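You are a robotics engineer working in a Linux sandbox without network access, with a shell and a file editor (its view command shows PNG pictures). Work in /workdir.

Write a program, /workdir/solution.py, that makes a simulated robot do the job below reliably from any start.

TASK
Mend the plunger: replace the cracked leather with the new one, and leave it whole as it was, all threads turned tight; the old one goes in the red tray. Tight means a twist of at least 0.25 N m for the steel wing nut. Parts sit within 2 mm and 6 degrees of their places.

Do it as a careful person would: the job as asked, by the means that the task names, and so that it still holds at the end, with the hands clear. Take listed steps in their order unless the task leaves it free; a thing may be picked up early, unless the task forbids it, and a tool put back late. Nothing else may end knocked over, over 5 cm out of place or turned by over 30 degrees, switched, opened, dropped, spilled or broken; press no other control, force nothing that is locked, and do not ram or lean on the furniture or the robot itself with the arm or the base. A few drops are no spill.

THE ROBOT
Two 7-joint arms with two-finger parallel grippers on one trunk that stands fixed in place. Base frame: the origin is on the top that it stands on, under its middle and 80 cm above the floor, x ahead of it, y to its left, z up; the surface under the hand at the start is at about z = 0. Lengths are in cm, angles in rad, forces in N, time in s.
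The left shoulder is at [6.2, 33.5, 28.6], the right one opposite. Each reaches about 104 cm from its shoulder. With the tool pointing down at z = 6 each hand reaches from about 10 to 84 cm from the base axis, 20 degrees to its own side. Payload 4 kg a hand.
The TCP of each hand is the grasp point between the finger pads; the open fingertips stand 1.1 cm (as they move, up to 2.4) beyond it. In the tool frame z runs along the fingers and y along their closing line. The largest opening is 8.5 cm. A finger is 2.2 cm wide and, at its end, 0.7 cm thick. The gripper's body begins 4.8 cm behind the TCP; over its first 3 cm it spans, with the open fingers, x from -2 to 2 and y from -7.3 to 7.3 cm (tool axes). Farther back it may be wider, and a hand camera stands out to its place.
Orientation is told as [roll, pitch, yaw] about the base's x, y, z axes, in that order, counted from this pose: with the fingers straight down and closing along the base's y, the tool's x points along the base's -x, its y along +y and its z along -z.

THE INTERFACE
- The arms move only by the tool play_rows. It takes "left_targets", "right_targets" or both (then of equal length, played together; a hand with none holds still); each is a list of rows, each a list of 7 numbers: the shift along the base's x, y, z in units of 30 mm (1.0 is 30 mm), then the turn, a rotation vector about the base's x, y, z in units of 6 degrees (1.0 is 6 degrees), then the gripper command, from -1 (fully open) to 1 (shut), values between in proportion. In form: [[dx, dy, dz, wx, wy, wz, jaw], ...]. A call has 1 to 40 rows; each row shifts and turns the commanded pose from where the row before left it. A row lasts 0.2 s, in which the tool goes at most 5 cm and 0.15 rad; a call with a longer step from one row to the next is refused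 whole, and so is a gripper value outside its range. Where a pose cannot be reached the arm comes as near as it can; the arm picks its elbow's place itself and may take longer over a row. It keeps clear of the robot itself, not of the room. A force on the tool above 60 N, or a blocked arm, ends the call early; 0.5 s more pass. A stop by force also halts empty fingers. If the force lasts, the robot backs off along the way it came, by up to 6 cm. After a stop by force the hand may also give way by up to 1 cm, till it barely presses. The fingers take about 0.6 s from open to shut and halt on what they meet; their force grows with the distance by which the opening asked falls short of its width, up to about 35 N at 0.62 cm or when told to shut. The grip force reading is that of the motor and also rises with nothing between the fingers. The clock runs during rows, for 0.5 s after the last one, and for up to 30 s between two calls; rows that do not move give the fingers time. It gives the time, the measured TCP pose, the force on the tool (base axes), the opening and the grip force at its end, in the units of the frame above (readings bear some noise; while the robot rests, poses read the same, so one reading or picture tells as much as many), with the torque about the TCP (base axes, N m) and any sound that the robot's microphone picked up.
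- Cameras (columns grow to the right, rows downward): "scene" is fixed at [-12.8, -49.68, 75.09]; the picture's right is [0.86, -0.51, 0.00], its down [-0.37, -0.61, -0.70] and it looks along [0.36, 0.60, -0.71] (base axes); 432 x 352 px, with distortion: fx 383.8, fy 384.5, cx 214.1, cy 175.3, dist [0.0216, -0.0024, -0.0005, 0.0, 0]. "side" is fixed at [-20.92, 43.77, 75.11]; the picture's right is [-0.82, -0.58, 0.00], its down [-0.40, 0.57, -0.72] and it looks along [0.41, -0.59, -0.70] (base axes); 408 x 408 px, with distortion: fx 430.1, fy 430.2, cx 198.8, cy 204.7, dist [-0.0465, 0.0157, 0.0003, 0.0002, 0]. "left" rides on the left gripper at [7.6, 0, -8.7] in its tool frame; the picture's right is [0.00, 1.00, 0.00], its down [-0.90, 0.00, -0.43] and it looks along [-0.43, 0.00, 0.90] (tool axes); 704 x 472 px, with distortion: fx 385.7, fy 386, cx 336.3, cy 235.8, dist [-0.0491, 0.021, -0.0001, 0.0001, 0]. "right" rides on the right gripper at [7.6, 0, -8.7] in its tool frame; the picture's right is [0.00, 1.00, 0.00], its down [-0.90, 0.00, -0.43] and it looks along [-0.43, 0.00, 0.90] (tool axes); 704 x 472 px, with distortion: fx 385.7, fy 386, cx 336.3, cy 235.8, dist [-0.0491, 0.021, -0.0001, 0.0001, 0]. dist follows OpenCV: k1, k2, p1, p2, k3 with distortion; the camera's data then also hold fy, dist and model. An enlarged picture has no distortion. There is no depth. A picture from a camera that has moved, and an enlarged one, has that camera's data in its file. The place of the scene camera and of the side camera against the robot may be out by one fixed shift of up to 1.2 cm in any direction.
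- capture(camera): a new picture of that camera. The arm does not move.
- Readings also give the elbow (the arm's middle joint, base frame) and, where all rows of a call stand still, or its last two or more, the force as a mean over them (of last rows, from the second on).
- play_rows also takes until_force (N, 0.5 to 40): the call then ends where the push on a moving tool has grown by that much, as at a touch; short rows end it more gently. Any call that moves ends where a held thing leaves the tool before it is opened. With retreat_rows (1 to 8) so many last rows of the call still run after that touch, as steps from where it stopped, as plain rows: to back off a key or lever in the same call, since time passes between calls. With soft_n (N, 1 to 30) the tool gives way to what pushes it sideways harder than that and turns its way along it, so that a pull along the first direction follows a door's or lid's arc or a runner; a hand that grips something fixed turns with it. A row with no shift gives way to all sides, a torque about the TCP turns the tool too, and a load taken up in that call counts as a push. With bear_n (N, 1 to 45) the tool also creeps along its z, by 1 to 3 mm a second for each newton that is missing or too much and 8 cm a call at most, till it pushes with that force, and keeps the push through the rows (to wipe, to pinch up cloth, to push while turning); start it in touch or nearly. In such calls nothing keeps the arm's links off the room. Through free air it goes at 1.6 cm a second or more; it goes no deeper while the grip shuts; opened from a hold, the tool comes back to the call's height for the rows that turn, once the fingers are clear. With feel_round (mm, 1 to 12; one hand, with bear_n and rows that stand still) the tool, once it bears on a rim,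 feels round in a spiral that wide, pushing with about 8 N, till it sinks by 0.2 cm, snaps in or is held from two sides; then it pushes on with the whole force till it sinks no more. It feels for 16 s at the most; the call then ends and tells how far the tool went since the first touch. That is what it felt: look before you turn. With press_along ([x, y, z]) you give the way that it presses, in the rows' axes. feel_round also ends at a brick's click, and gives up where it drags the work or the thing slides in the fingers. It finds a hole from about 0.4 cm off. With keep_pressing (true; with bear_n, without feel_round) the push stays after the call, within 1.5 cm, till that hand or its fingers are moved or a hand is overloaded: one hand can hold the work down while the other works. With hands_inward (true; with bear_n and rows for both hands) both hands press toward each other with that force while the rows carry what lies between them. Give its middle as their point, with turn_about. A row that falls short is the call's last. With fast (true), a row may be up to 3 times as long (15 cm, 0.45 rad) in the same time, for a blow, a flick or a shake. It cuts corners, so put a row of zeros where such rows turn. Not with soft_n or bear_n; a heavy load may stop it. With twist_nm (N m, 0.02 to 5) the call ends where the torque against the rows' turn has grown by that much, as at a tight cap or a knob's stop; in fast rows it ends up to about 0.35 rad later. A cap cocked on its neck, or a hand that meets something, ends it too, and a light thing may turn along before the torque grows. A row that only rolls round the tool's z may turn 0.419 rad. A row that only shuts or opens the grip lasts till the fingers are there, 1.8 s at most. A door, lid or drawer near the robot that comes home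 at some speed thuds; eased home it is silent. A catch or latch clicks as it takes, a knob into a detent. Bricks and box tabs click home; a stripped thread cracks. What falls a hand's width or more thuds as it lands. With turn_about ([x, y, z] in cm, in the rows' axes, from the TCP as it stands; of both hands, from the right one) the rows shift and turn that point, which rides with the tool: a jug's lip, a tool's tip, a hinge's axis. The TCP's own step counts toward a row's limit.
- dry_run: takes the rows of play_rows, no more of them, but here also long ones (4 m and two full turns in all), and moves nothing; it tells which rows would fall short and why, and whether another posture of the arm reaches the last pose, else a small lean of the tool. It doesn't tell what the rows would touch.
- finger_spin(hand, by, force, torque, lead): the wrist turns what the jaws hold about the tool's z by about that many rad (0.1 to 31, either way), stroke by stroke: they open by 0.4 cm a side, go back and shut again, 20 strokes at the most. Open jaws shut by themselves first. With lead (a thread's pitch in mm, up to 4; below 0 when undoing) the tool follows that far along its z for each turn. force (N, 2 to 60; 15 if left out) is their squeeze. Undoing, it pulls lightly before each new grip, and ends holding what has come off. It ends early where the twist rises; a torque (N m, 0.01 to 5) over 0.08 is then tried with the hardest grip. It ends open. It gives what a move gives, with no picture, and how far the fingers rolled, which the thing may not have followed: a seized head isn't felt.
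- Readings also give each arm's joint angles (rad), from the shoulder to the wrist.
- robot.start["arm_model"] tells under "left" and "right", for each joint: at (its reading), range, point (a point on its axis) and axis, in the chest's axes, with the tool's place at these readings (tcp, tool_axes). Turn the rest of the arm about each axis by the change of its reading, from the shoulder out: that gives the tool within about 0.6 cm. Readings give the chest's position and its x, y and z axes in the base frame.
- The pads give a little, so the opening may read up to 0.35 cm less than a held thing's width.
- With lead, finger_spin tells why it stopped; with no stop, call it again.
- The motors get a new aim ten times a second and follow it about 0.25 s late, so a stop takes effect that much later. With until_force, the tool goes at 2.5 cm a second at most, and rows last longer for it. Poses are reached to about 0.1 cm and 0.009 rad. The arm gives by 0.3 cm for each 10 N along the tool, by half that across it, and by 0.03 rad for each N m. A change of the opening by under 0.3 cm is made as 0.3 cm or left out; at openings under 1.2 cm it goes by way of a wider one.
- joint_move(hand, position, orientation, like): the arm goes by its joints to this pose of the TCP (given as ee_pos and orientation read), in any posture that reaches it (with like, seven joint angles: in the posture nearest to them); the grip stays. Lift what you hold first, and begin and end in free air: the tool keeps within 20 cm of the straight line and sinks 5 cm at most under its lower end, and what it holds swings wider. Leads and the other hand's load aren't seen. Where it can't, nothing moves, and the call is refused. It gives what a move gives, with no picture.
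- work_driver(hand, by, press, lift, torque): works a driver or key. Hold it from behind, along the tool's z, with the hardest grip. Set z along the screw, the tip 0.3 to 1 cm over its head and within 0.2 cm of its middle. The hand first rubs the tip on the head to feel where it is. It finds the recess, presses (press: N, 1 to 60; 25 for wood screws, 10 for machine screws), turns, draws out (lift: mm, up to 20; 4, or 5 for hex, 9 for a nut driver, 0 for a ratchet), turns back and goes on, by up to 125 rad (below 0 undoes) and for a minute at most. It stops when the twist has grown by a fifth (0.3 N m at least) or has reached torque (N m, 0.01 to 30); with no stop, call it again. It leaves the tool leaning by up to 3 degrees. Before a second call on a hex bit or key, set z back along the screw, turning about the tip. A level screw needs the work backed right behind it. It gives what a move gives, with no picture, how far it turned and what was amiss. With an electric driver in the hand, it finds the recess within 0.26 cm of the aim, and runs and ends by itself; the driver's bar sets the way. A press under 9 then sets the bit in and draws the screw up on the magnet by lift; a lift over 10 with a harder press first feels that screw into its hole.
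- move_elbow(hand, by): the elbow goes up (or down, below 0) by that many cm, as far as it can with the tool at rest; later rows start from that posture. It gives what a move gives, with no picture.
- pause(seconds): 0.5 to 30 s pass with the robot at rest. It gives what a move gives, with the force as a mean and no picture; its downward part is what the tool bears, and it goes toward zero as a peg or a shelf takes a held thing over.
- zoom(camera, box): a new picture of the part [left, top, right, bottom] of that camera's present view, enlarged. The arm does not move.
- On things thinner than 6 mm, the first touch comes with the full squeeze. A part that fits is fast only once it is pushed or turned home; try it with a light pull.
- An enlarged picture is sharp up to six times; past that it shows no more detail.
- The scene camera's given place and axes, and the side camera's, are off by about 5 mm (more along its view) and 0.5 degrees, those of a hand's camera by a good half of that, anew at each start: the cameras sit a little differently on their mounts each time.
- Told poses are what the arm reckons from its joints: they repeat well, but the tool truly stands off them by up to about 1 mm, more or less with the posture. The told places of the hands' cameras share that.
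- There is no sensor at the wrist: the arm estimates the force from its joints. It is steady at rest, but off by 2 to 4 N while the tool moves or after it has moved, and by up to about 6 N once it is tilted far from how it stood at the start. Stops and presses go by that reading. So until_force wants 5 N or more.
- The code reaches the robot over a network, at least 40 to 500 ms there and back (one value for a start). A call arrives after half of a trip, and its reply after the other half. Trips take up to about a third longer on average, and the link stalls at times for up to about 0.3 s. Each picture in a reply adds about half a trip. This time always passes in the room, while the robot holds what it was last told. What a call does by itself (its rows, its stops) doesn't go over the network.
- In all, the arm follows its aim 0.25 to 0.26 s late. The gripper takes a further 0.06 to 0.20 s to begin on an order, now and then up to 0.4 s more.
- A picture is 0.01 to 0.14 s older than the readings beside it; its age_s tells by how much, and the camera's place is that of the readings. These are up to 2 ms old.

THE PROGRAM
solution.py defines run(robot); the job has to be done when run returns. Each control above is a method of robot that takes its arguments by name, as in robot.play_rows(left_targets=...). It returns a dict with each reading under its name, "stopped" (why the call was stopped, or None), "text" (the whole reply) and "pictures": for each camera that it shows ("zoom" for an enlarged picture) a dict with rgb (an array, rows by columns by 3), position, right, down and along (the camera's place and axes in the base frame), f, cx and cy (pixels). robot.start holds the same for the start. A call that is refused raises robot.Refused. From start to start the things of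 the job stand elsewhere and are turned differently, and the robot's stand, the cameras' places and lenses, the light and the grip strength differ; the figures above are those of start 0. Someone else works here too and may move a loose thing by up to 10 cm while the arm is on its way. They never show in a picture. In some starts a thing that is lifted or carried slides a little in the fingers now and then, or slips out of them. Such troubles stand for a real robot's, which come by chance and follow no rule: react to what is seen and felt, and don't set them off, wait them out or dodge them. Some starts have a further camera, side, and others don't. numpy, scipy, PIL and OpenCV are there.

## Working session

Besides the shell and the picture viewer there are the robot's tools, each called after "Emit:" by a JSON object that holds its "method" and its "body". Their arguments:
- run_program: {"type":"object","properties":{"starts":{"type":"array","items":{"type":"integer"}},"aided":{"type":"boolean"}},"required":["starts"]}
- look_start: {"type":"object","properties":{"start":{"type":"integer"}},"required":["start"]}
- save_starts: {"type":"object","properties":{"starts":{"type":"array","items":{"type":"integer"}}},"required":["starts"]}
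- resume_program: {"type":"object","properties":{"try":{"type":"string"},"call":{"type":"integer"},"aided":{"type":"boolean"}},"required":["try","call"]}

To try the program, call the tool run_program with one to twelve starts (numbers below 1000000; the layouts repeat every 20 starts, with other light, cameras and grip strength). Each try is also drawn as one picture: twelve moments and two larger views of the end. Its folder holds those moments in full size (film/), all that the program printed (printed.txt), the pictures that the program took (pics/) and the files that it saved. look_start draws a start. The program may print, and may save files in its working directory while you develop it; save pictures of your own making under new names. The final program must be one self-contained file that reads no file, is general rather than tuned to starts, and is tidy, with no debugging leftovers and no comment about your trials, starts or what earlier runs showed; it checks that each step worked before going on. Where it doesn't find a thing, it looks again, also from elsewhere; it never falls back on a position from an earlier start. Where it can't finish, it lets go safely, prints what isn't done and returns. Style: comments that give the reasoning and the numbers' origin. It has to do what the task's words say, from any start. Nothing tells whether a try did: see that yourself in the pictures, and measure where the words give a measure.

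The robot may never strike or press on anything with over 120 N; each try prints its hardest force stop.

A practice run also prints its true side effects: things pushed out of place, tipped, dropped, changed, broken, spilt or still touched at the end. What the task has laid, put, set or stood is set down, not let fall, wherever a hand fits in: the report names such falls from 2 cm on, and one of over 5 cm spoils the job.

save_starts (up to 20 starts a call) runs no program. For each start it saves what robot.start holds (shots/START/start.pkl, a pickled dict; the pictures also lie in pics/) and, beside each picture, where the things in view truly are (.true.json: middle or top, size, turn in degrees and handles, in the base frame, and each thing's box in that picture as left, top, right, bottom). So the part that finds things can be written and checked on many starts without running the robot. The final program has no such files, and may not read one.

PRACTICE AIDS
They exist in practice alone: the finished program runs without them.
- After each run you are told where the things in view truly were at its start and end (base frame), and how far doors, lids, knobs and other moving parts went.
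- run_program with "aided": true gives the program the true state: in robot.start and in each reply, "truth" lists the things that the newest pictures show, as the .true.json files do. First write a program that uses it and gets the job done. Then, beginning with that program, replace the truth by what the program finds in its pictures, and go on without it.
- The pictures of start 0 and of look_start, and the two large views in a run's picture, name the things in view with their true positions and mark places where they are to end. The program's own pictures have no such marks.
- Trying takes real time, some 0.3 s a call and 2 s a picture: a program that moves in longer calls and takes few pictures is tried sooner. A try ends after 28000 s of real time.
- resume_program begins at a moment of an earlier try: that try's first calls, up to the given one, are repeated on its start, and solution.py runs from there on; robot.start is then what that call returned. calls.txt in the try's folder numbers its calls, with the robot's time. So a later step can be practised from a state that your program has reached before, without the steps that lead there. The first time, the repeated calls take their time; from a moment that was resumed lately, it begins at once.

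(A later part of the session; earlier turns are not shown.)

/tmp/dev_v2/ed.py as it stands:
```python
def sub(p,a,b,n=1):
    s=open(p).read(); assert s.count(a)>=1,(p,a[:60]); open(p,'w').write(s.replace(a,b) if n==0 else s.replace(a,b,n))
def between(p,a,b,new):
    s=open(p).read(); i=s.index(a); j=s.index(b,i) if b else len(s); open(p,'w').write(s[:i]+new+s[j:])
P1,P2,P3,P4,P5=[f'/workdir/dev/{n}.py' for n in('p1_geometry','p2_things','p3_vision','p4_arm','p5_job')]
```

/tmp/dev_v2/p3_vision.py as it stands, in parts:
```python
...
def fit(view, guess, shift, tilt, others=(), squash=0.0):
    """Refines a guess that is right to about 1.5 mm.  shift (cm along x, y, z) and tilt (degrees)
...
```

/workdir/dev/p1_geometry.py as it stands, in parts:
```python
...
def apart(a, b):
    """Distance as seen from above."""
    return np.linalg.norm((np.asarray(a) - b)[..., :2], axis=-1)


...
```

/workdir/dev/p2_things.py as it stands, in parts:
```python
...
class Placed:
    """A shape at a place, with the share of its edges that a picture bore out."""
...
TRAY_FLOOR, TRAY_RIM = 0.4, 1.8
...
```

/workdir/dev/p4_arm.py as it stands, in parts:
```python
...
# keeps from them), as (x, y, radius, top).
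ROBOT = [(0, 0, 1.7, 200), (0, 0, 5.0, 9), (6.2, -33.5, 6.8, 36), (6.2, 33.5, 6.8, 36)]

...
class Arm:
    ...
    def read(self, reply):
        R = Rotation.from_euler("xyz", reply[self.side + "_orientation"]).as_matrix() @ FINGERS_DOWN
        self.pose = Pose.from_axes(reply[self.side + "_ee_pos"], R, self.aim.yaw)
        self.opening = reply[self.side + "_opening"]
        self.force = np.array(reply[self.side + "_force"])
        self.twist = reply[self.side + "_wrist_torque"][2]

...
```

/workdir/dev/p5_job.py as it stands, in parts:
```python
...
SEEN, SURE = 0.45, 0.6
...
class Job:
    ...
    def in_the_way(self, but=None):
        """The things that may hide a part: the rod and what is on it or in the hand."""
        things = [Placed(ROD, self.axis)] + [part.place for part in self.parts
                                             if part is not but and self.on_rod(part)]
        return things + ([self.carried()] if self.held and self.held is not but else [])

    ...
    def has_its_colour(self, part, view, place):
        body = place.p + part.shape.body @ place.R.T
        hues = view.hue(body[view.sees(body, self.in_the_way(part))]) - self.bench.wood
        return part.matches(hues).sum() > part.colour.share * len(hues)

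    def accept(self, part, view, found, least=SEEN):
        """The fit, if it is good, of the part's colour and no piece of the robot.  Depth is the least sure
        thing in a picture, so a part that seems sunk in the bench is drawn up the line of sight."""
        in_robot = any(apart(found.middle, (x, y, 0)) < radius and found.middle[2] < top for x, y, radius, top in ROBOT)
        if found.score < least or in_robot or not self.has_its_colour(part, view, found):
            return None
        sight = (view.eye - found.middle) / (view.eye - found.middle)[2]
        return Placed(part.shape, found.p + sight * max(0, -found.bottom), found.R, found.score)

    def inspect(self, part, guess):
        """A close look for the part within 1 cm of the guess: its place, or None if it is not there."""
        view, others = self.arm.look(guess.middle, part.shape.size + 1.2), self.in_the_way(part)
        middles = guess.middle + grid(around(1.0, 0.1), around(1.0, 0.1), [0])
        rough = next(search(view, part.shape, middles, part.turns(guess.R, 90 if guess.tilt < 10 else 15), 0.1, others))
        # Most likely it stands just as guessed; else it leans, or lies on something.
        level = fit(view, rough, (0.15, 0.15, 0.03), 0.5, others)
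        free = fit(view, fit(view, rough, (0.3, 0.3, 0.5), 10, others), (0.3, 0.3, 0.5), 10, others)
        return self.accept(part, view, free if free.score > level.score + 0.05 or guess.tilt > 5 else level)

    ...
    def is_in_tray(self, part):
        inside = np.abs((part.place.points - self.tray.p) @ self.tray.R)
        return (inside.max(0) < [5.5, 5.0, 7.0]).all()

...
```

```bash
cd /workdir && sed -n 400,900p dev/p5_job.py
```

```text
            for pose, contacts in self.stances(place, grip):
                # The fingertips' corners stay 2 mm off the spreader's disc and 1 mm off the bench.
                if grip.shoulder:
                    lowest = ((pose.tips(grip.width) - place.p) @ place.axis).min()
                    pose = pose.at(pose.p + place.axis * np.clip(grip.shoulder + 0.2 - lowest, 0, 0.6))
                pose = pose.up(max(0, floor + 0.1 - pose.tips(grip.width)[:, 2].min()))
                # The part must meet the pads well inside their rims, and the fingers nowhere sooner.
                q = (np.vstack([contacts, place.points]) - pose.p) @ pose.R
                inside = np.minimum(1.1 - np.abs(q[:, 0]), tip - q[:, 2])
                bite = inside[:2].min()
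                if bite < 0.3 or np.ptp(q[inside > -0.1, 1]) > grip.width + 0.3:
                    continue
                # All along their way in, the fingers must be free: else they might pinch the tray's wall, too.
                room, to_clutter = np.min([self.clearance(pose, opening, obstacles)
                                           for opening in np.arange(grip.opening, grip.width, -1.1)], axis=0)
                if room < 0.1:
                    continue
                top = self.upward(part, grip, pose.R.T @ place.R)
                skew = angle_between(top, -UP)
                # To stand the part up, the hand can lean 65 degrees with its camera above, else 50.
                left = max(0, skew - (65 if top[0] > 0 else 50)) + 250 * (grip is NUT_FACES)
                # The wings are best square to the fingers, and out of their way.
                wings = 0 if part.shape.round else 1 - np.abs(place.R[:, 0] @ pose.R[:, :2]).max()
                awry = abs(q[0, 0]) + abs(q[0, 2] - q[1, 2])
                cost = skew / 12 + left / 10 + 5 * (left > part.steady) + 2 * rank + 20 * wings + awry + strain(pose) - min(room, 1.5) \
                    - 2 * min(to_clutter, 1.0) - 20 * min(bite, 0.4) + 2 * part.misses * dice.random()
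                back = UP - pose.R[:, 1] * pose.R[2, 1]     # upward, but between the jaws
                hover = pose.level(ROD_TOP + 4.5) if self.on_rod(part) else pose.at(pose.p + 8 * back)
                yield cost, [hover, pose], grip

    def take(self, part):
        """Takes the part, looking again from above it and once more with the fingers round it."""
        for _ in range(4):
            planned, options = part.place, list(self.grasps(part))
            if not self.on_rod(part) and (not options or part.misses % 3 == 2):
                return self.nudge(part)
            way, (hover, grasp), grip = self.choose(options, 7.0)
            self.follow(way, grip.opening)
            part.place = self.inspect(part, planned)
            if part.place is None:
                raise Trouble(f"the {part.name} is no longer where it was")
            shift = part.place.middle - planned.middle
            wings = 1 if part.shape.round else abs(part.place.R[:, 0] @ planned.R[:, 0])
            if np.linalg.norm(shift) < 0.5 and min(part.place.axis @ planned.axis, wings) > np.cos(np.radians(4)):
                break
        else:
            raise Trouble(f"the {part.name} does not stay in one place")
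        # Its lowest point tells best how far down the fingers may go.
        shift[2] = part.place.bottom - planned.bottom
        hover, grasp, planned = hover.at(hover.p + shift), grasp.at(grasp.p + shift), part.place
        self.move(grasp.toward(hover, 4.5 / np.linalg.norm(hover.p - grasp.p)))
        if self.move(grasp, step=0.5, until_force=8) and self.arm.pose.p[2] > grasp.p[2] + 0.25:
            part.place = None
            self.barred.append(hover)
            raise Trouble(f"a finger met something on its way down to the {part.name}")
        part.place = planned if grip.blind else self.inspect(part, planned)
        if part.place is None or apart(part.place.middle, planned.middle) > 0.5:
            raise Trouble(f"the {part.name} was moved while the hand came down")
        self.centre(grasp.p + part.place.middle - planned.middle, within=0.15)
        self.move(grip.squeeze)
        on_rod, place = self.on_rod(part), part.place
        self.hold(part, grip)
        overhang = 3.4 - apart(place.points, self.axis).min()
        if place.middle[2] < 5 and overhang > 0:        # it has to come out from under the leather's seat
            self.move(self.arm.aim.at(self.arm.aim.p + spin(bearing(place.middle - self.axis)) @ [overhang, 0, 0.8]))
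        self.lift(ROD_TOP + 1.2 if on_rod else place.bottom + 4)

    def nudge(self, part):
        """Where the fingers cannot get round a part, their shut tips push it to where there is more room."""
        place, obstacles, options = part.place, self.obstacles(but=part), []
        dice = np.random.default_rng(part.misses)
        for heading, length in product(range(0, 360, 30), (2.5, 5)):
            ahead = spin(heading)[:, 0]
            rooms = [self.room_at(place.middle + ahead * step, obstacles) for step in np.linspace(0, length, 6)]
            if min(rooms) < min(rooms[0] - 0.3, place.shape.size) or rooms[-1] < min(rooms[0] + 0.3, 4):
                continue
            # The tips are 2.2 x 1.4 cm, so they come down with their middle 1.5 cm behind the part.
            tips, push = place.middle - ahead * (((place.middle - place.points) @ ahead).max() + 1.5), ahead * (length + 0.6)
            for yaw, pitch in product(YAWS[::2], around(60, 20)):
                pose = Pose.leaning(tips, yaw, 0, pitch)
                pose = pose.at(tips - fingertip(0.0) * pose.R[:, 2])
                pose = pose.up(place.bottom + 0.3 - pose.tips(0.0)[:, 2].min())
                room, to_clutter = np.min([self.clearance(pose.at(pose.p + share * push), 0.0, obstacles)
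                                           for share in np.linspace(0, 1, 6)], axis=0) if comfortable(pose) else (0, 0)
                if room > 0.1:
                    cost = abs(pitch) / 20 + strain(pose) - min(rooms[-1], 6) - min(room, 1.5) \
                        - 3 * min(to_clutter, 1.0) + part.misses * dice.random()
                    options.append((cost, [pose.up(8), pose, pose.at(pose.p + push)]))
        way, (hover, pose, end) = self.choose(options, 0.0)
        self.follow(way, 0.0)
        part.place, part.fell, part.misses = None, True, part.misses + 1
        self.move(pose.up(4.5))
        if self.move(pose, step=0.4, until_force=6) and self.arm.pose.p[2] > pose.p[2] + 0.3:
            self.barred.append(hover)
            raise Trouble(f"the fingers came down on something beside the {part.name}")
        self.move(end, step=0.4, until_force=12)
        self.move(self.arm.aim.toward(pose, 0.2).up(0.5), self.arm.aim.level(17))

    def hold(self, part, grip):
        """Checks by the opening that the jaws have the part: the pads give by up to 0.35 cm, a
        leather by 0.3 cm more, and empty jaws go to what was asked."""
        pose, place, part.place = self.arm.pose, part.place, None
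        if not max(grip.width - 0.75, grip.squeeze + 0.2) < self.arm.opening < grip.width + 0.4:
            part.fell = True
            self.move(grip.opening)
            raise Trouble(f"the jaws did not close on the {part.name} as they should")
        self.held, self.grip, self.held_at, part.misses = part, grip, self.arm.opening, 0
        self.in_hand = Placed(part.shape, (place.p - pose.p) @ pose.R, pose.R.T @ place.R)

    def lift(self, bottom):
        self.move(self.arm.aim.up(bottom - self.carried().bottom), step=1.0)
        self.inspect_hand()

    def release(self, opening):
        """Opens, draws back and rises clear of the part, and returns where it should now be."""
        part, expected = self.held, self.carried()
        self.held, part.fell = None, False
        back = self.arm.aim.at(self.arm.aim.p - 3 * self.arm.aim.R[:, 2] * (expected.bottom < 3))
        self.move(opening, back, back.level(max(self.arm.aim.p[2] + 7.5, 11)), step=1.5)
        return expected

    def placing(self, point, yaw, tilt=0):
        """The tool's pose that has the held part over the point with its lowest edge at that
        height: upright, or with so much of its tilt left."""
        top = Pose([0, 0, 0], yaw).R @ self.upward(self.held, self.grip, self.in_hand.R)
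        lean = swing(top, UP)
        pose = Pose([0, 0, 0], yaw, lean * max(0, 1 - np.radians(tilt) / (np.linalg.norm(lean) + 1e-9)))
        part = self.carried(pose)
        return pose.at(point - [*part.middle[:2], part.bottom])

    def setting(self, point, yaw, tilt):
        """The same for a point on the bench, which a leaning hand's fingertips may meet first."""
        pose = self.placing(point, yaw, tilt)
        return pose.up(max(0, point[2] + 0.05 - pose.tips(self.held_at)[:, 2].min()))

    def hover_over(self, points, opening):
        """Carries the held part over one of the points, high enough for the camera to see past it.
        A part that was taken lying is stood up, or so nearly that it tips onto its foot; where
        the arm cannot lean that far, it is left nearer to standing for the next time."""
        obstacles, options = self.obstacles(), []
        skew = angle_between(self.upward(self.held, self.grip, self.in_hand.R), -UP)
        tilts = [0, *np.arange(max(skew - 75, 5), skew + 5, 5)]
        for index, yaw, tilt in grid(range(len(points)), YAWS, tilts):
            point = points[int(index)]
            pose = self.setting(point, yaw, tilt)
            room, to_clutter = self.clearance(pose, opening, obstacles) if comfortable(pose) else (0, 0)
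            if room > 0.1:
                cost = tilt / 5 + 8 * (tilt > self.held.steady) + index / 3 + abs(yaw - self.arm.aim.yaw) / 150 \
                    + strain(pose) - min(room, 1.5) - 2 * min(to_clutter, 1.0)
                options.append((cost, [pose.up(11), pose], point, yaw, tilt))
        way, _, *chosen = self.choose(options, self.arm.asked)
        self.follow(way)
        return chosen

    def set_down(self, point, yaw, tilt, opening):
        """Lowers the held part till it touches, and looks where it stands."""
        part = self.held
        self.move(self.setting(point, yaw, tilt).up(4.5))
        self.inspect_hand()
        pose = self.setting(point, yaw, tilt)
        self.move(pose.up(4.5))
        touched = self.move(pose.up(-0.3), step=0.4, until_force=6)
        if touched and self.arm.pose.p[2] > pose.p[2] + 0.9 and not self.grip.blind:
            raise Trouble(f"something is in the way of the {part.name}")
        expected = self.release(opening)
        part.place = self.inspect(part, expected) if tilt < 15 else None
        if part.place is None:
            part.place, part.fell = self.inspect_fallen(part, expected.middle, 1.6), True

    def free_room(self):
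        """For each cell, how far round it the bench is known to be bare."""
        taken = ~self.bench.bare
        for part in self.parts:
            if part.place is not None:
                taken |= apart(self.bench.cells, part.place.middle) < part.shape.size
        return self.bench.distance_to(taken)

    def bare_spots(self, near):
        """Roomy places 6 cm apart where the hand can come straight down, the best one near that point first."""
        cells, room, spots = self.bench.cells, self.free_room(), []
        handy = (apart(cells, SHOULDER) > 27) & (apart(cells, [0, 0, 0]) > 12) \
            & (apart(cells, self.axis) > 8) & (cells[..., 0] > 5) & (cells[..., 0] < FAR_SIDE - 8)
        while len(spots) < 10 and (handy.any() or not spots):
            worth = np.where(handy, np.minimum(room, 5) - 0.1 * apart(cells, near), -np.inf)
            spots.append(cells[np.unravel_index(worth.argmax(), worth.shape)])
            handy &= (apart(cells, spots[-1]) > 6) & (room > 3.5)
        return spots

    def park(self):
        """Sets the held part on bare bench near the plunger, looking at that place again on arrival."""
        for _ in range(3):
            spot, yaw, tilt = self.hover_over(self.bare_spots(self.axis), self.grip.opening)
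            self.survey()
            if self.bench.look_up(self.free_room(), spot) > 2.8:        # wider than any of the parts' feet
                return self.set_down(spot, yaw, tilt, self.grip.opening)
        raise Trouble(f"there is no bare place for the {self.held.name}")

    def discard(self):
        """Sets the cracked leather in the middle of the tray, looking for the tray again on arrival."""
        for _ in range(3):
            point, yaw, tilt = self.hover_over([self.tray.p + UP * TRAY_FLOOR], 6.6)
            self.find_tray()
            if apart(self.tray.p, point) < 0.5 and apart(self.carried().middle, point) < 1:
                return self.set_down(self.tray.p + UP * TRAY_FLOOR, yaw, tilt, 6.6)
        raise Trouble("the tray does not stay in one place")

    # ------------------------------------------------------------ onto the rod

    def mountings(self):
        """Ways to hold the part upright beside the rod's end and on its seat, with their costs."""
        obstacles = self.obstacles(but=self.held)
        for yaw in YAWS if not self.grip.blind and angle_between(self.in_hand.axis, -UP) < STEEPEST else []:
            seated = self.placing(self.axis + UP * (NUT_START if self.held is self.nut else self.held.seat), yaw)
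            beside = self.placing(self.axis + UP * (ROD_TOP + 2) + spin(yaw) @ [4.5, 0, 0], yaw)
            room = min(self.clearance(pose, self.grip.opening, obstacles)[0] for pose in (seated, beside))
            if room > 0.1 and comfortable(seated) and comfortable(beside):
                post = self.clearance(seated, self.grip.opening, (np.array(ROBOT), *obstacles[1:]))[0]
                yield abs(yaw - self.arm.aim.yaw) / 150 + strain(seated) - min(post, 2.5), [beside, seated], yaw

    def aim_at_rod(self, options):
        """Brings the held part to 4.5 cm beside the rod's end, where the camera sees both, and
        measures that end.  The errors of arm and camera are then the same for part and rod."""
        way, _, yaw = self.choose(options, self.arm.asked)
        self.follow(way)
        expected = self.axis + UP * ROD_TOP
        view = self.arm.look(expected, 2.5)
        middles = expected + ROD_END.middle + grid(around(0.3, 0.03), around(0.3, 0.03), [0])
        found = fit(view, next(search(view, ROD_END, middles, [np.eye(3)], 0.03)), (0.05, 0.05, 0), 0)
        # Glare may drown the brass end; the axis as measured at the outset is good to about 1 mm.
        return (found.p if found.score > 0.35 else expected), yaw

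    def thread_on(self, end, yaw):
        """Gets the held part's hole over the rod's end.  Play and chamfer forgive about 1.3 mm;
        after a miss it is measured again and tried a little to one side after another."""
        for offset in [(0, 0, 0)] * 2 + [spin(a) @ [0.13, 0, 0] for a in (0, 180, 90, 270)]:
            self.inspect_hand()
            self.move(self.placing(end + UP * 0.5, yaw), step=1.5)
            self.inspect_hand()
            self.move(self.placing(end + offset + UP * 0.25, yaw))
            self.centre(end + offset, self.in_hand.p)
            self.move(self.arm.aim.up(-0.8), step=0.2, until_force=6)
            if self.inspect_hand().p[2] < ROD_TOP - 0.3:
                return
            self.move(self.arm.aim.up(1.0))
        raise Trouble(f"the {self.held.name} does not go over the rod")

    def mount(self):
        """Puts the held part on the rod and lowers it till it rests."""
        part, options = self.held, list(self.mountings())
        if not options:
            return self.park()              # to stand it up and take it anew
        self.thread_on(*self.aim_at_rod(options))
        rests = (NUT_START if part is self.nut else part.seat) + 0.25
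        for force in (6, 10, 14):
            self.move(self.arm.aim.up(part.seat - 0.4 - self.carried().p[2]), step=0.3, until_force=force)
            if self.inspect_hand().p[2] < rests:
                break
            # It binds: give way to the side force, at the arm's 0.15 cm for 10 N.
            self.move(self.arm.aim.at(self.arm.aim.p + 0.015 * self.arm.force * [1, 1, 0] + UP * 0.2))
        else:
            self.lift(ROD_TOP + 1.2)
            raise Trouble(f"the {part.name} binds on the rod")
        self.release(self.grip.opening)
        part.place = self.inspect_rod(part)

    # ------------------------------------------------------------ the thread

    def reach_for_nut(self):
        """Brings the open fingers round the nut on the rod, square to its wings and 3 mm above its underside."""
        low, _ = self.stroke
        for _ in range(3):
            wings = bearing(self.nut.place.R[:, 0])
            self.go(Pose(self.axis + UP * (ROD_TOP + 5), low + (wings - low) % 180), NUT_HUB.opening)
            self.nut.place = self.inspect_rod(self.nut)
            if self.nut.place is None:
                raise Trouble("the wing nut is not on the rod")
            if abs(self.nut.place.R[:, 0] @ self.arm.pose.R[:, 1]) < 0.25:
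                break
        grasp = self.arm.aim.level(self.nut.place.p[2] + 0.3 + fingertip(NUT_HUB.width))
        if self.move(grasp, step=0.5, until_force=8):
            raise Trouble("a finger met something on its way down to the wing nut")
        self.centre(self.axis)

    def unscrew(self):
        """Half a turn at a time; after each, a pull of 3.5 mm (about 10 N) tells whether it is free."""
        self.reach_for_nut()
        (low, high), pose, back = self.stroke, self.arm.aim, []
        start = self.nut.place
        for _ in range(24):                 # twice what the 9 mm of thread need
            top = Pose(pose.p + UP * PITCH * (high - pose.yaw) / 360, high)
            self.move(*back, NUT_HUB.squeeze, top, top.up(0.35), step=0.2, rest=2)
            if self.arm.pose.p[2] - top.p[2] > 0.22 and self.arm.force[2] > -7:
                self.nut.place = Placed(NUT, [*start.p[:2], self.arm.pose.p[2] - 0.3 - fingertip(NUT_HUB.width)],
                                        spin(high))
                self.hold(self.nut, NUT_HUB)
                return self.lift(ROD_TOP + 1.2)
            pose = Pose(top.p, low)
            back = [top, NUT_HUB.opening, pose]
        self.nut.place = None
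        self.move(NUT_HUB.opening)
        raise Trouble("the wing nut does not come off")

    def screw_down(self):
        """Turns the nut home.  At 45 degrees a second, the stop at the first rise of the twist comes
        soon enough; from there it goes in steps of 3 degrees (up to 0.3 N m), reading the twist at rest."""
        self.reach_for_nut()
        (low, high), pose, idle = self.stroke, self.arm.aim, [self.arm.twist]
        centre, lowest = pose.p, NUT_SEAT + 0.3 + fingertip(NUT_HUB.width)
        turned = careful = twist = 0
        while twist < TIGHT:
            if turned > 24 * 180:
                raise Trouble("the wing nut does not draw tight")
            if turned == 0 or self.arm.aim.yaw < low + 2:
                self.move(NUT_HUB.opening, Pose(centre, high if turned else pose.yaw), NUT_HUB.squeeze)
                idle.append(self.arm.twist)         # with no load yet: the reading's zero
            yaw = max(low, self.arm.aim.yaw - (3 if careful else 180))
            turned += max(1, self.arm.aim.yaw - yaw)
            centre = np.r_[centre[:2], max(lowest, pose.p[2] - PITCH * turned / 360)]
            stopped = self.move(Pose(centre, yaw), roll=9, **({"rest": 1} if careful else {"twist_nm": 0.3}))
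            twist = self.arm.twist - np.median(idle)
            # The wings have up to 70 degrees of play between the fingers.
            careful = 24 if stopped or twist > 0.3 else max(0, careful - 1)
        self.move(NUT_HUB.opening, self.arm.aim.level(ROD_TOP + 5), step=1.5)
        self.nut.place = self.inspect_rod(self.nut)
        return twist

    # ------------------------------------------------------------ the steps

    def is_parked(self, part):
        return apart(part.place.middle, self.axis) > 6 and not self.is_in_tray(part)

    def is_in_tray(self, part):
        inside = np.abs((part.place.points - self.tray.p) @ self.tray.R)
        return (inside.max(0) < [5.5, 5.0, 7.0]).all()

    def is_discarded(self, part):
        return self.is_in_tray(part) and not part.fell

    def is_mounted(self, part):
        rests = ROD_TOP - 0.4 if part is self.nut else part.seat + 0.2
        return self.on_rod(part) and part.place.p[2] < rests and part.place.tilt < 6 and not part.fell

    def recover(self):
        """Gets the hand up into free air after a trouble, so that it can look and start again."""
        for _ in range(2):
            try:
                return self.move(self.arm.aim.level(max(self.arm.aim.p[2], 17)), step=1.5)
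            except Trouble as why:
                print(f"Trouble: {why}")

    def persist(self, attempt, tries):
        """Makes the attempt until it goes through, getting clear after each trouble."""
        for _ in range(tries):
            try:
                return attempt()
            except Trouble as why:
                print(f"Trouble: {why}")
                self.recover()
        raise GiveUp("the troubles don't end")

    def bring(self, part, put, done):
        """Finds, takes and puts the part, until a look shows that it is where it belongs."""
        for _ in range(16):
            try:
                if self.held is None:
                    if part.place is None:
                        self.find(part)
                    if done(part):
                        return
                    self.unscrew() if part is self.nut and self.on_rod(part) else self.take(part)
                if self.held:
                    put()
            except Trouble as why:
                print(f"Trouble: {why}")
                part.misses += self.held is None
                self.recover()
        raise GiveUp(f"the {part.name} could not be brought to its place")

    def fasten(self):
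        for _ in range(4):
            self.bring(self.nut, self.mount, self.is_mounted)
            try:
                twist = self.screw_down()
                if self.nut.place and self.nut.place.p[2] < NUT_SEAT + 0.15:
                    return print(f"The wing nut is seated and was turned with {twist:.2f} N m.")
                self.nut.fell = self.nut.place is not None      # tight too soon: take it off and start it anew
            except Trouble as why:
                print(f"Trouble: {why}")
                self.nut.place = None
                self.arm.move(NUT_HUB.opening)
                self.recover()
        raise GiveUp("the wing nut could not be tightened")

    def make_room(self):
        """The left hand goes aside, and the right one to its first overlook."""
        left, aside, shoulder = Arm(self.robot, "left"), np.array([36, 42, HIGH]), SHOULDER * [1, -1, 1]
        # It turns with its arm, so that its last joint stays as it is.
        yaw = left.aim.yaw + bearing(aside - shoulder) - bearing(left.aim.p - shoulder)
        left.move(left.aim.level(max(left.aim.p[2], HIGH)), Pose(aside, yaw))
        if left.pose.p[1] < 30:
            raise GiveUp("the left hand cannot make room")
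        if self.arm.move(0.0, self.arm.aim.level(max(self.arm.aim.p[2], HIGH)), Pose([24, -10, HIGH], -180), OVERLOOKS[0]):
            raise GiveUp("the right hand cannot get over the bench")

    def find_things(self):
        """Everything is found before anything is taken apart."""
        self.find_plunger()
        self.go(OVERLOOKS[0], 0.0)
        self.find_tray()
        self.find(self.new)

    def check_tray(self):
        """Withdraws to an overlook and makes sure that the cracked leather still lies in the tray."""
        self.go(OVERLOOKS[0], 0.0)
        self.find_tray()
        self.old.place = self.inspect(self.old, self.old.place)
        self.bring(self.old, self.discard, self.is_discarded)
        self.go(OVERLOOKS[0], 0.0)

    def let_go(self):
        """Leaves things safe: what is held is set down, and the hand rises."""
        try:
            if self.held:
                self.park()
        except (Trouble, GiveUp):
            if self.held:
                self.arm.move(self.arm.aim.up(-self.carried().bottom), step=0.4, until_force=6)
                self.arm.move(self.grip.opening)
        self.held = None
        self.recover()


def run(robot):
    job = Job(robot)
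    steps = [("make room", job.make_room),
             ("find the things", job.find_things),
             ("take off the wing nut", lambda: job.bring(job.nut, job.park, job.is_parked)),
             ("take off the spreader", lambda: job.bring(job.spreader, job.park, job.is_parked)),
             ("put the cracked leather in the tray", lambda: job.bring(job.old, job.discard, job.is_discarded)),
             ("put on the new leather", lambda: job.bring(job.new, job.mount, job.is_mounted)),
             ("put on the spreader", lambda: job.bring(job.spreader, job.mount, job.is_mounted)),
             ("put on the wing nut and tighten it", job.fasten),
             ("check the tray and withdraw", job.check_tray)]
    for index, (_, step) in enumerate(steps):
        try:
            job.persist(step, 3)
        except GiveUp as why:
            job.let_go()
            print(f"Stopped: {why}. Not done: " + "; ".join(name for name, _ in steps[index:]) + ".")
            return
    print("The plunger is mended and the cracked leather lies in the red tray.")
```

```bash
cd /workdir && cat dev/ed.py dev/build.py dev/x_resume.py dev/x_inject.py dev/brief.sh dev/brief2.sh /tmp/mc.py dev/offjob.py; ls runs | tail -30
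```

```text
def sub(p,a,b,n=1):
    s=open(p).read(); assert s.count(a)>=1,(p,a[:60]); open(p,'w').write(s.replace(a,b) if n==0 else s.replace(a,b,n))
def between(p,a,b,new):
    s=open(p).read(); i=s.index(a); j=s.index(b,i) if b else len(s); open(p,'w').write(s[:i]+new+s[j:])
P1,P2,P3,P4,P5=[f'/workdir/dev/{n}.py' for n in('p1_geometry','p2_things','p3_vision','p4_arm','p5_job')]
"""python dev/build.py [final | dev [extra.py] [run N]]"""
import sys
s=''.join(open(f'/workdir/dev/{n}.py').read() for n in('p1_geometry','p2_things','p3_vision','p4_arm','p5_job'))
a=sys.argv[1:]
if a[0]=='dev':
    t=open('/workdir/dev/tail.py').read(); a=a[1:]
    if a and a[0].endswith('.py'): t+=open(a.pop(0)).read()
    if a: t=t.replace('#REPLAY',f"replay=_pk.load(open('/workdir/runs/{a[0]}/calls.pkl','rb'))[:{int(a[1])+1}]\n    for _,_,r in replay:\n        for pic in (r.get('pictures') or {{}}).values(): pic['rgb']=cv2.imdecode(pic['rgb'],1)")
    s+=t
open('/workdir/solution.py','w').write(s)

def _resume(robot,run,yaw,mounted=None):
    import re
    first=_pk.load(open(f'/workdir/runs/{run}/calls.pkl','rb'))[0][2]
    for pic in first['pictures'].values(): pic['rgb']=cv2.imdecode(pic['rgb'],1)
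    now=robot.start; robot.start=first; job=Job(robot); robot.start=now
    job.arm.aim=Pose([0,0,0],yaw); job.arm.read(now); job.arm.aim=job.arm.pose; job.arm.asked=job.arm.opening
    for l in open(f'/workdir/runs/{run}/steps.txt'):
        if l.startswith('   plunger'):
            a=[np.array(x.split(),float) for x in re.findall(r'\[([^\]]*)\]',l)]
            job.axis,job.arm.mount=a[0],np.r_[a[1],np.radians(a[2])]; job.stroke=eval(l[l.rindex('('):]); _log(l.rstrip())
    # the bench as first seen
    c=_pk.load(open(f'/workdir/runs/{run}/calls.pkl','rb'))
    for i,(n,k,r) in enumerate(c[:30]):
        if 'right_ee_pos' in r: last=r
        if n=='zoom' and k['box'][2]-k['box'][0]>690:
            pic=r['pictures']['zoom']; pic['rgb']=cv2.imdecode(pic['rgb'],1)
            job.bench.update(View(pic,Pose.from_axes(last['right_ee_pos'],Rotation.from_euler('xyz',last['right_orientation']).as_matrix()@FINGERS_DOWN,-180),last['right_opening'],job.arm.mount),[Placed(PLUNGER_BULK,job.axis)])
    for part in [getattr(job,n) for n in (('old','spreader') if mounted is None else mounted)]: part.place=Placed(part.shape,job.axis+UP*part.seat)
    if mounted is not None:
        job.tray=Placed(TRAY,job.axis+[-1.5,15,0],spin(90)); job.old.place=Placed(LEATHER,job.tray.p+UP*.4); return job
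    job.recover(); job.go(OVERLOOKS[0],0.0); job.find_tray(); job.find(job.new)
    return job
def _drop(job,part,where,yaw=None,tilt=0):
    job.go(job.placing(np.array(where,float),job.arm.aim.yaw if yaw is None else yaw,tilt),job.arm.asked)
    job.arm.move(job.grip.opening+.5); job.arm.move(job.arm.aim,rest=6)
    job.held=None; part.fell=True; _log('=== dropped',part.name,'at',where); job.recover()
def _until_held(job,part,tries=10):
    for _ in range(tries):
        try:
            if job.held:
                if angle_between(job.in_hand.axis,-UP)<STEEPEST and not job.grip.blind or part is job.old: return
                job.park()
            if part.place is None: job.find(part)
            job.unscrew() if part is job.nut and job.on_rod(part) else job.take(part)
        except Trouble as why:
            print('Trouble:',why); part.misses+=job.held is None; job.recover()
    raise GiveUp('test')
def _drops(job,order,seed,lo,hi):
    rng=np.random.default_rng(seed)
    for name in order:
        part=getattr(job,name)
        if name=='old' and job.on_rod(job.spreader): job.bring(job.spreader,job.park,job.is_parked)
        _until_held(job,part)
        _drop(job,part,job.axis+spin(rng.uniform(-70,100))@[rng.uniform(lo,hi),0,12.4])
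        t0=len(_CALLS); _until_held(job,part); print('=== recovered',name,'in',len(_CALLS)-t0,'calls')
        if order.count(name)!=len(order): job.bring(part,job.park,job.is_parked)
def _flip_drop(job,part,z,xy=(22,-6)):
    up=job.upward; job.upward=lambda *a:-up(*a)
    if job.held: job.upward=up; job.park(); job.upward=lambda *a:-up(*a)
    if part.place is None: job.find(part)
    job.take(part); ob=job.obstacles(); o=[]
    for yaw in YAWS:
        for t in range(10,120,10):
            p=job.placing(np.array([*xy,z]),yaw,t)
            if comfortable(p) and min(job.clearance(p,7,ob))>.3: o.append((t/5+strain(p),[p.up(3),p],t))
    way,(_,p),t=job.choose(o,job.arm.asked); job.follow(way+[p]); job.upward=up
    job.arm.move(job.grip.opening+.8); job.arm.move(job.arm.aim,rest=6)
    job.held=None; part.fell=True; _log('=== dropped',part.name,180-t); job.recover()
    t0=len(_CALLS); _until_held(job,part); print('=== recovered',part.name,'in',len(_CALLS)-t0,'calls')
_follow=Job.follow; _RNG=[None]; _LEFT={}
def _inject(self,way,opening=None):
    if way and self.held and _LEFT.get(self.held.name,0)>0:
        _LEFT[self.held.name]-=1
        path=[p for a,b in zip([self.arm.aim]+way,way) for p in a.steps_to(b)]
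        k=int(_RNG[0].integers(1,len(path)+1)); self.bound_for=way[-1]
        self.move(*path[:k]); _log('=== drop',self.held.name,self.carried().middle)
        self.arm.move(self.grip.opening+.6,*path[k:k+3],self.grip.squeeze); self.move(*path[k+3:],rest=1)
    return _follow(self,way,opening)
Job.follow=_inject
def _stress(robot,plan):
    _RNG[0]=np.random.default_rng(int(abs(robot.start['right_ee_pos'][0])*100))
    job=Job(robot); job.make_room(); job.find_things()
    for (part,put,done),n in zip([(job.nut,job.park,job.is_parked),(job.spreader,job.park,job.is_parked),(job.old,job.discard,job.is_discarded),
          (job.new,job.mount,job.is_mounted),(job.spreader,job.mount,job.is_mounted),(job.nut,job.mount,job.is_mounted)],plan):
        _LEFT.clear(); _LEFT[part.name]=n; t=len(_CALLS); job.bring(part,put,done); print('=== done',part.name,len(_CALLS)-t)
    job.check_tray()
grep -vE "^ *[0-9]+ t[0-9]" runs/$1/steps.txt | grep -vE "None best 0.[0-3]|inspect_rod.*None" | sed -E 's/np.float64//g; s/([0-9]\.[0-9]{2})[0-9]+/\1/g; s/ +/ /g; s/array//; s/best [0-9.]+ TRUE/T/' | cut -c1-150
sh dev/brief.sh $1 | grep -vE "fallen.*None|inspect wing|inspect spr|inspect new|inspect cr| dry |in hand" | sed -E 's/fallen\? //; s/\[[^]]*\] mid/mid/; s/wing nut/nut/; s/ chose of//; s/T \[[^]]*\] yaw [-0-9.]+ tilt/T/' | cut -c1-110
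exec(open('dev/offjob.py').read())
run,name,seed,N=sys.argv[1],sys.argv[2],int(sys.argv[3]),int(sys.argv[4])
job=make_job(run); ax=job.axis; rng=np.random.default_rng(seed); part=getattr(job,name)
job.old.place=Placed(LEATHER,job.tray.p+UP*.4); job.new.place=Placed(LEATHER,ax+UP*6.2)
if name=='new': job.spreader.place=None
if name=='old': job.new.place=job.spreader.place=None
part.place=None; pil,tp,tc=job.obstacles()
rests={'nut':[(0,0),(126,0),(90,19)],'spreader':[(0,0),(116,0),(180,0)],'new':[(0,0),(180,0)],'old':[(0,0),(180,0)]}[name]
n=0; stat={}
while n<N:
    xy=ax[:2]+rng.uniform(-14,14,2)*(1,1.3); r=rests[rng.integers(len(rests))]; yaw=rng.uniform(0,360)
    if xy[0]<-6: continue
    tray=(np.abs(xy-job.tray.p[:2])<5).all()
    P=lying(part.shape,xy,yaw,*r,z=.4*tray); low=P.points
    if (job.bench.look_up(tp,low[low[:,2]<1])==0).any() or (job.bench.look_up(tc,low)==0).any(): continue
    d=apart(low[:,None],pil[:,:3])-pil[:,2]
    if ((d<0)&(low[:,2:]<pil[:,3])&(pil[:,3]<10)&((pil[:,3]<4)|(pil[:,2]>4))).any(): continue
    near=min(job.bench.look_up(tp,low).min(),job.bench.look_up(tc,low).min(),d[:,(pil[:,3]<2)|(pil[:,2]>4)].min())
    if near>1.0: continue
    n+=1; part.place=P; part.fell=True; part.misses=0
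    o=list(job.grasps(part)); res='grasp'
    try:
        w,(h,p),g=job.choose(o,7.0); res+=f' {r} w{g.width} skew{int(angle_between(P.axis@p.R,-UP)//15*15) if name=="nut" else 0}'
    except Trouble:
        res='drag' if not o else 'noroute-grasp'
        ch=job.choose; got=[]
        def c2(o,op): got.append(len(o)); got.append(ch(o,op)); 1/0
        job.choose=c2
        try: job.nudge(part)
        except ZeroDivisionError: res+=' ok'
        except Trouble: res+=f' NONE'; print(res,got,xy.round(1),r,round(yaw),'tray' if tray else '')
        del job.choose
    stat[res]=stat.get(res,0)+1
print(run,name,sorted(stat.items()))
exec(open('/workdir/dev/off.py').read().split("if __name__")[0])
class FakeRobot:
    class Refused(Exception): pass
    def __init__(s,start): s.start=start
    def dry_run(s,**k): return {'text':'every row is in reach'}
def make_job(run,first=None):
    c=load(first or run); axis,m=mount_of(run); job=Job(FakeRobot(c[0][2])); job.axis=axis; job.arm.mount=m
    for i,(n,k,r) in enumerate(c[:30]):
        if n=='zoom' and k['box'][2]-k['box'][0]>690: v=V(c,i,m); job.bench.update(v,[Placed(PLUNGER_BULK,axis)])
    for part in (job.old,job.spreader): part.place=Placed(part.shape,axis+UP*part.seat)
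    job.tray=Placed(TRAY,axis+[-1.5,15,0],spin(90)); job.arm.aim=job.arm.pose=OVERLOOKS[0]; job.choose_stroke()
    return job
def lying(shape,xy,yaw,tilt,roll,z=0):
    R=spin(yaw)@turn(np.radians([tilt,0,0]))@spin(roll); p=Placed.about(shape,np.array([*xy,0.]),R); return Placed(shape,p.p+UP*(z-p.bottom),R)
def show(job,part,n=6):
    t=time.time(); o=sorted(job.grasps(part),key=lambda o:o[0]); print(len(o),'options',round(time.time()-t,1),'s')
    for c,(h,p),g in o[:n]: print('  %.1f'%c,g.width,'yaw %.0f'%p.yaw,'lean',np.degrees(p.lean[:2]).round(0),'skew %.0f'%angle_between(part.place.axis@p.R,-UP),'cam' if (part.place.axis@p.R)[0]>0 else '')
    return o
016_start17
017_start17
017_start5
018_start17
019_start1
020_start1
021_start1
022_start1
023_start1
024_start1
025_start28
025_start33
025_start44
026_start41
026_start42
027_start1
028_start1
029_start1
030_start24
030_start26
030_start27
030_start29
030_start62
031_start42
031_start53
031_start57
032_start53
033_start53
034_start53
035_start53
```

```bash
cd /workdir && ls runs/034_start53 runs/034_start53/film runs/035_start53 runs/035_start53/pics | head -70; sh dev/brief.sh 034_start53 | tail -30; cat runs/035_start53/printed.txt | tail -20
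```

```text
runs/034_start53:
calls.pkl
calls.txt
film
film.png
pics
printed.txt
solution.py
steps.txt

runs/034_start53/film:
00_625s.png
01_659s.png
02_697s.png
03_733s.png
04_774s.png
05_815s.png
06_858s.png
07_908s.png
08_956s.png
09_1006s.png
10_1060s.png
11_1109s.png

runs/035_start53:
calls.pkl
calls.txt
film
film.png
printed.txt
solution.py
steps.txt
376 dry right hand would fall short: row 23, 24, 25, 26, 27, 28 (row 23: the arm would meet the robot's body; short by 0.5 cm and 0.0 rad; another pos
377 dry right hand would fall short: row 19, 20, 21, 22, 23, 24 (row 19: the arm would meet the robot's body; short by 0.5 cm and 0.0 rad; another pos
378 dry right hand would fall short: row 23, 24, 25, 26, 27, 28 (row 23: the arm would meet the robot's body; short by 0.5 cm and 0.0 rad; another pos
379 dry right hand would fall short: row 23, 24, 25, 26, 27, 28 (row 23: the arm would meet the robot's body; short by 0.5 cm and 0.0 rad; another pos
380 dry right hand would fall short: row 23, 24, 25, 26, 27, 28 (row 23: the arm would meet the robot's body; short by 0.5 cm and 0.0 rad; another pos
381 dry right hand would fall short: row 19, 20, 21, 22, 23, 24 (row 19: the arm would meet the robot's body; short by 0.4 cm and 0.0 rad; another pos
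382 dry right hand would fall short: row 23, 24, 25, 26, 27, 28 (row 23: the arm would meet the robot's body; short by 0.4 cm and 0.0 rad; another pos
383 dry right hand would fall short: row 23, 24, 25, 26, 27, 28 (row 23: the arm would meet the robot's body; short by 0.4 cm and 0.0 rad; another pos
384 dry right hand would fall short: row 23, 24, 25, 26, 27, 28 (row 23: the arm would meet the robot's body; short by 0.4 cm and 0.0 rad; another pos
385 dry right hand would fall short: row 23, 24, 25, 26, 27, 28 (row 23: the arm would meet the robot's body; short by 0.5 cm and 0.0 rad; another pos
386 dry right hand would fall short: row 23, 24, 25, 26, 27, 28 (row 23: the arm would meet the robot's body; short by 0.5 cm and 0.0 rad; another pos
387 dry right hand would fall short: row 23, 24, 25, 26, 27, 28 (row 23: the arm would meet the robot's body; short by 0.5 cm and 0.0 rad; another pos
388 dry right hand would fall short: row 23, 24, 25, 26, 27, 28 (row 23: the arm would meet the robot's body; short by 0.5 cm and 0.0 rad; another pos
389 dry right hand would fall short: row 23, 24, 25, 26, 27, 28 (row 23: the arm would meet the robot's body; short by 0.5 cm and 0.0 rad; another pos
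390 dry right hand would fall short: row 23, 24, 25, 26, 27, 28 (row 23: the arm would meet the robot's body; short by 0.5 cm and 0.0 rad; another pos
## Trouble: the hand finds no clear way there
## Traceback (most recent call last):
 File "solution.py", line 1590, in run
 try: _run(p)
 ~~~~^^^
 File "solution.py", line 1660, in _run
 _drops(job,['nut']*9,4,5,9)
 ~~~~~~^^^^^^^^^^^^^^^^^^^^^
 File "solution.py", line 1643, in _drops
 t0=len(_CALLS); _until_held(job,part); print('=== recovered',name,'in',len(_CALLS)-t0,'calls')
 ~~~~~~~~~~~^^^^^^^^^^
 File "solution.py", line 1635, in _until_held
 raise GiveUp('test')
<run_path>.GiveUp: test

-90 [(4, None), (5, None), (6, None), (7, 3), (8, 3)]
-45 [(4, None), (5, 14), (6, 10), (7, 5), (8, 3)]
0 [(4, None), (5, 14), (6, 10), (7, 3), (8, 3)]
45 [(4, None), (5, 14), (6, 10), (7, 5), (8, 3)]
90 [(4, None), (5, None), (6, None), (7, 3), (8, 3)]
None
None [ 6.3  -0.03  8.96] [0.2 0.5 0.7]ls: cannot access 'runs/035_start53/pics': No such file or directory
```

```bash
cd /workdir && ls runs/034_start53/pics | tail -12; ls start0/pics; sh dev/brief.sh 034_start53 | grep -v " dry " | tail -22
```

```text
456_zoom.json
456_zoom.png
457_zoom.json
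457_zoom.png
458_zoom.json
458_zoom.png
462_zoom.json
462_zoom.png
463_zoom.json
463_zoom.png
464_zoom.json
464_zoom.png
000_left.json
000_left.png
000_right.json
000_right.png
000_scene.json
000_scene.png
000_side.json
000_side.png
## Trouble: the hand finds no clear way there
## Trouble: the hand finds no clear way there
## Trouble: the hand finds no clear way there
## Trouble: the hand finds no clear way there
## Trouble: the hand finds no clear way there
## Trouble: the hand finds no clear way there
## Trouble: the hand finds no clear way there
## Trouble: the hand finds no clear way there
## Traceback (most recent call last):
 File "solution.py", line 1590, in run
 try: _run(p)
 ~~~~^^^
 File "solution.py", line 1660, in _run
 _drops(job,['nut']*9,4,5,9)
 ~~~~~~^^^^^^^^^^^^^^^^^^^^^
 File "solution.py", line 1643, in _drops
 t0=len(_CALLS); _until_held(job,part); print('=== recovered',name,'in',len(_CALLS)-t0,'calls')
 ~~~~~~~~~~~^^^^^^^^^^
 File "solution.py", line 1635, in _until_held
 raise GiveUp('test')
<run_path>.GiveUp: test
```

View /workdir/runs/034_start53/film.png

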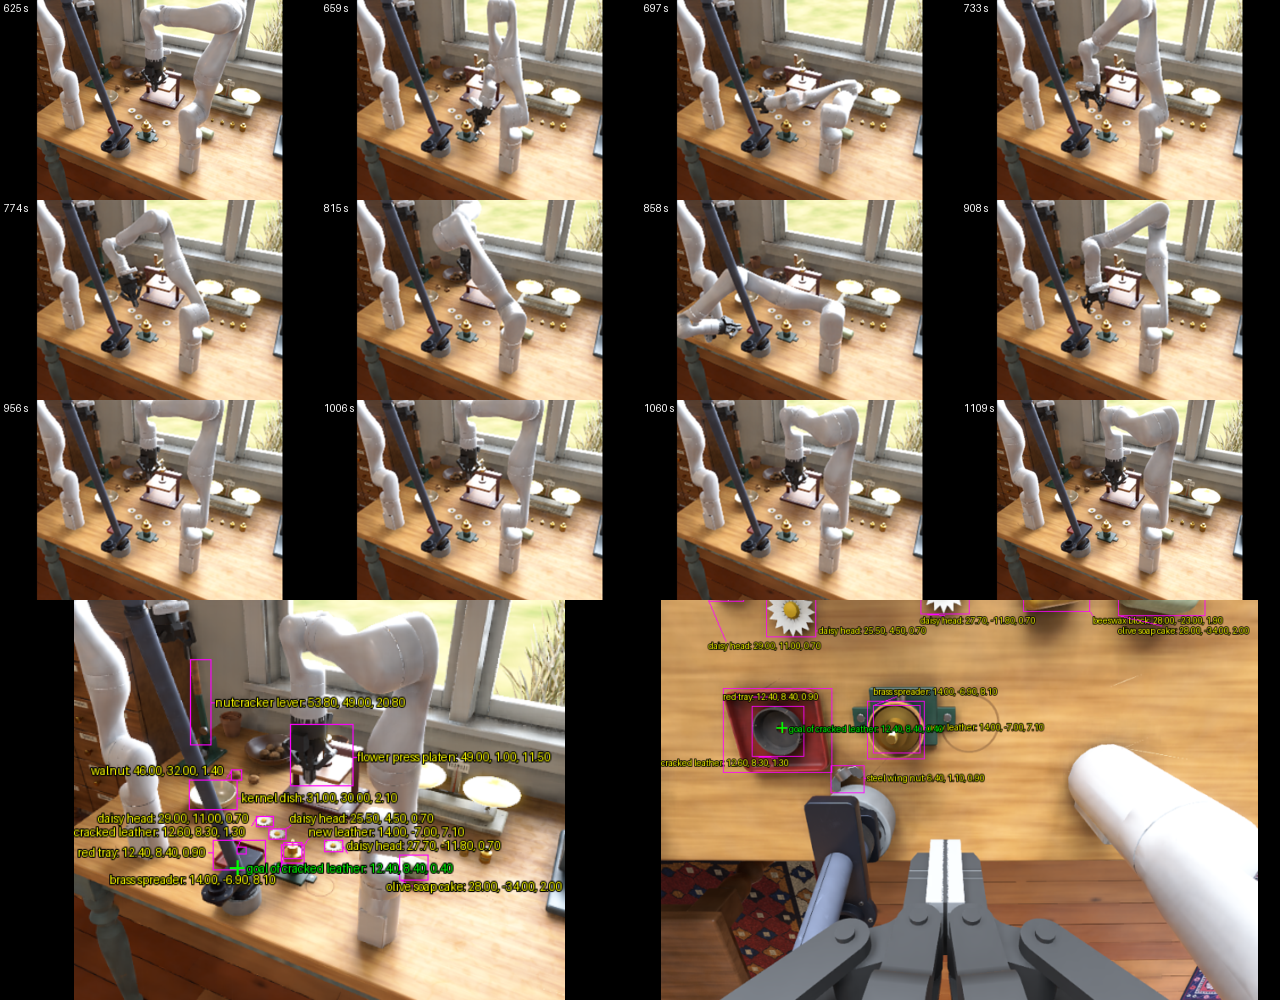

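```bash
cd /workdir && cp -r dev /tmp/dev_bak2 && python - <<'E'
exec(open('dev/ed.py').read())
sub(P4,"(0, 0, 5.0, 9)","(0, 0, 5.0, 5.5)")
between(P5,"    def accept(self","    def inspect(self",'''    def accept(self, part, view, found, least=SEEN):
        """The fit, if it is good, of the part's colour and no piece of the robot or of the plunger's stem."""
        solids = [*ROBOT, (*self.axis[:2], 2.2, 5.0)]
        if found.score < least or not self.has_its_colour(part, view, found) \\
                or any(apart(found.middle, (x, y, 0)) < radius and found.middle[2] < top for x, y, radius, top in solids):
            return None
        # Depth is the least sure thing in a picture.  A part that seems sunk in the bench is drawn up the
        # line of sight; one that seems to float is let down, if it fits as well there.
        floor = TRAY_FLOOR * self.is_in_tray(found)
        sight = (view.eye - found.middle) / (view.eye - found.middle)[2]
        grounded = Placed(part.shape, found.p + sight * (floor - found.bottom), found.R, found.score)
        if not floor + 0.15 < found.bottom < 2.5:
            return grounded if found.bottom < floor else found
        grounded = fit(view, grounded, (0.15, 0.15, 0.03), 5, self.in_the_way(part))
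        return grounded if grounded.score > found.score - 0.04 else found

''')
E
grep -n "is_in_tray\|self.tray" dev/p5_job.py
```

```text
32:        self.axis = self.tray = None        # foot of the plunger's axis; the tray, as Placed
56:        if self.tray is not None:
57:            pillars += [(x, y, 0.15, TRAY_RIM) for x, y, _ in self.tray.points[::2]]
58:            clutter &= np.abs((bench.cells - self.tray.p) @ self.tray.R).max(-1) > 6.5
224:        floor = TRAY_FLOOR * self.is_in_tray(found)
338:                    self.tray = found
402:        floor = 0.0 if self.on_rod(part) else max(place.bottom, TRAY_FLOOR * self.is_in_tray(part))
607:            point, yaw, tilt = self.hover_over([self.tray.p + UP * TRAY_FLOOR], 6.6)
609:            if apart(self.tray.p, point) < 0.5 and apart(self.carried().middle, point) < 1:
610:                return self.set_down(self.tray.p + UP * TRAY_FLOOR, yaw, tilt, 6.6)
736:        return apart(part.place.middle, self.axis) > 6 and not self.is_in_tray(part)
738:    def is_in_tray(self, part):
739:        inside = np.abs((part.place.points - self.tray.p) @ self.tray.R)
743:        return self.is_in_tray(part) and not part.fell
```

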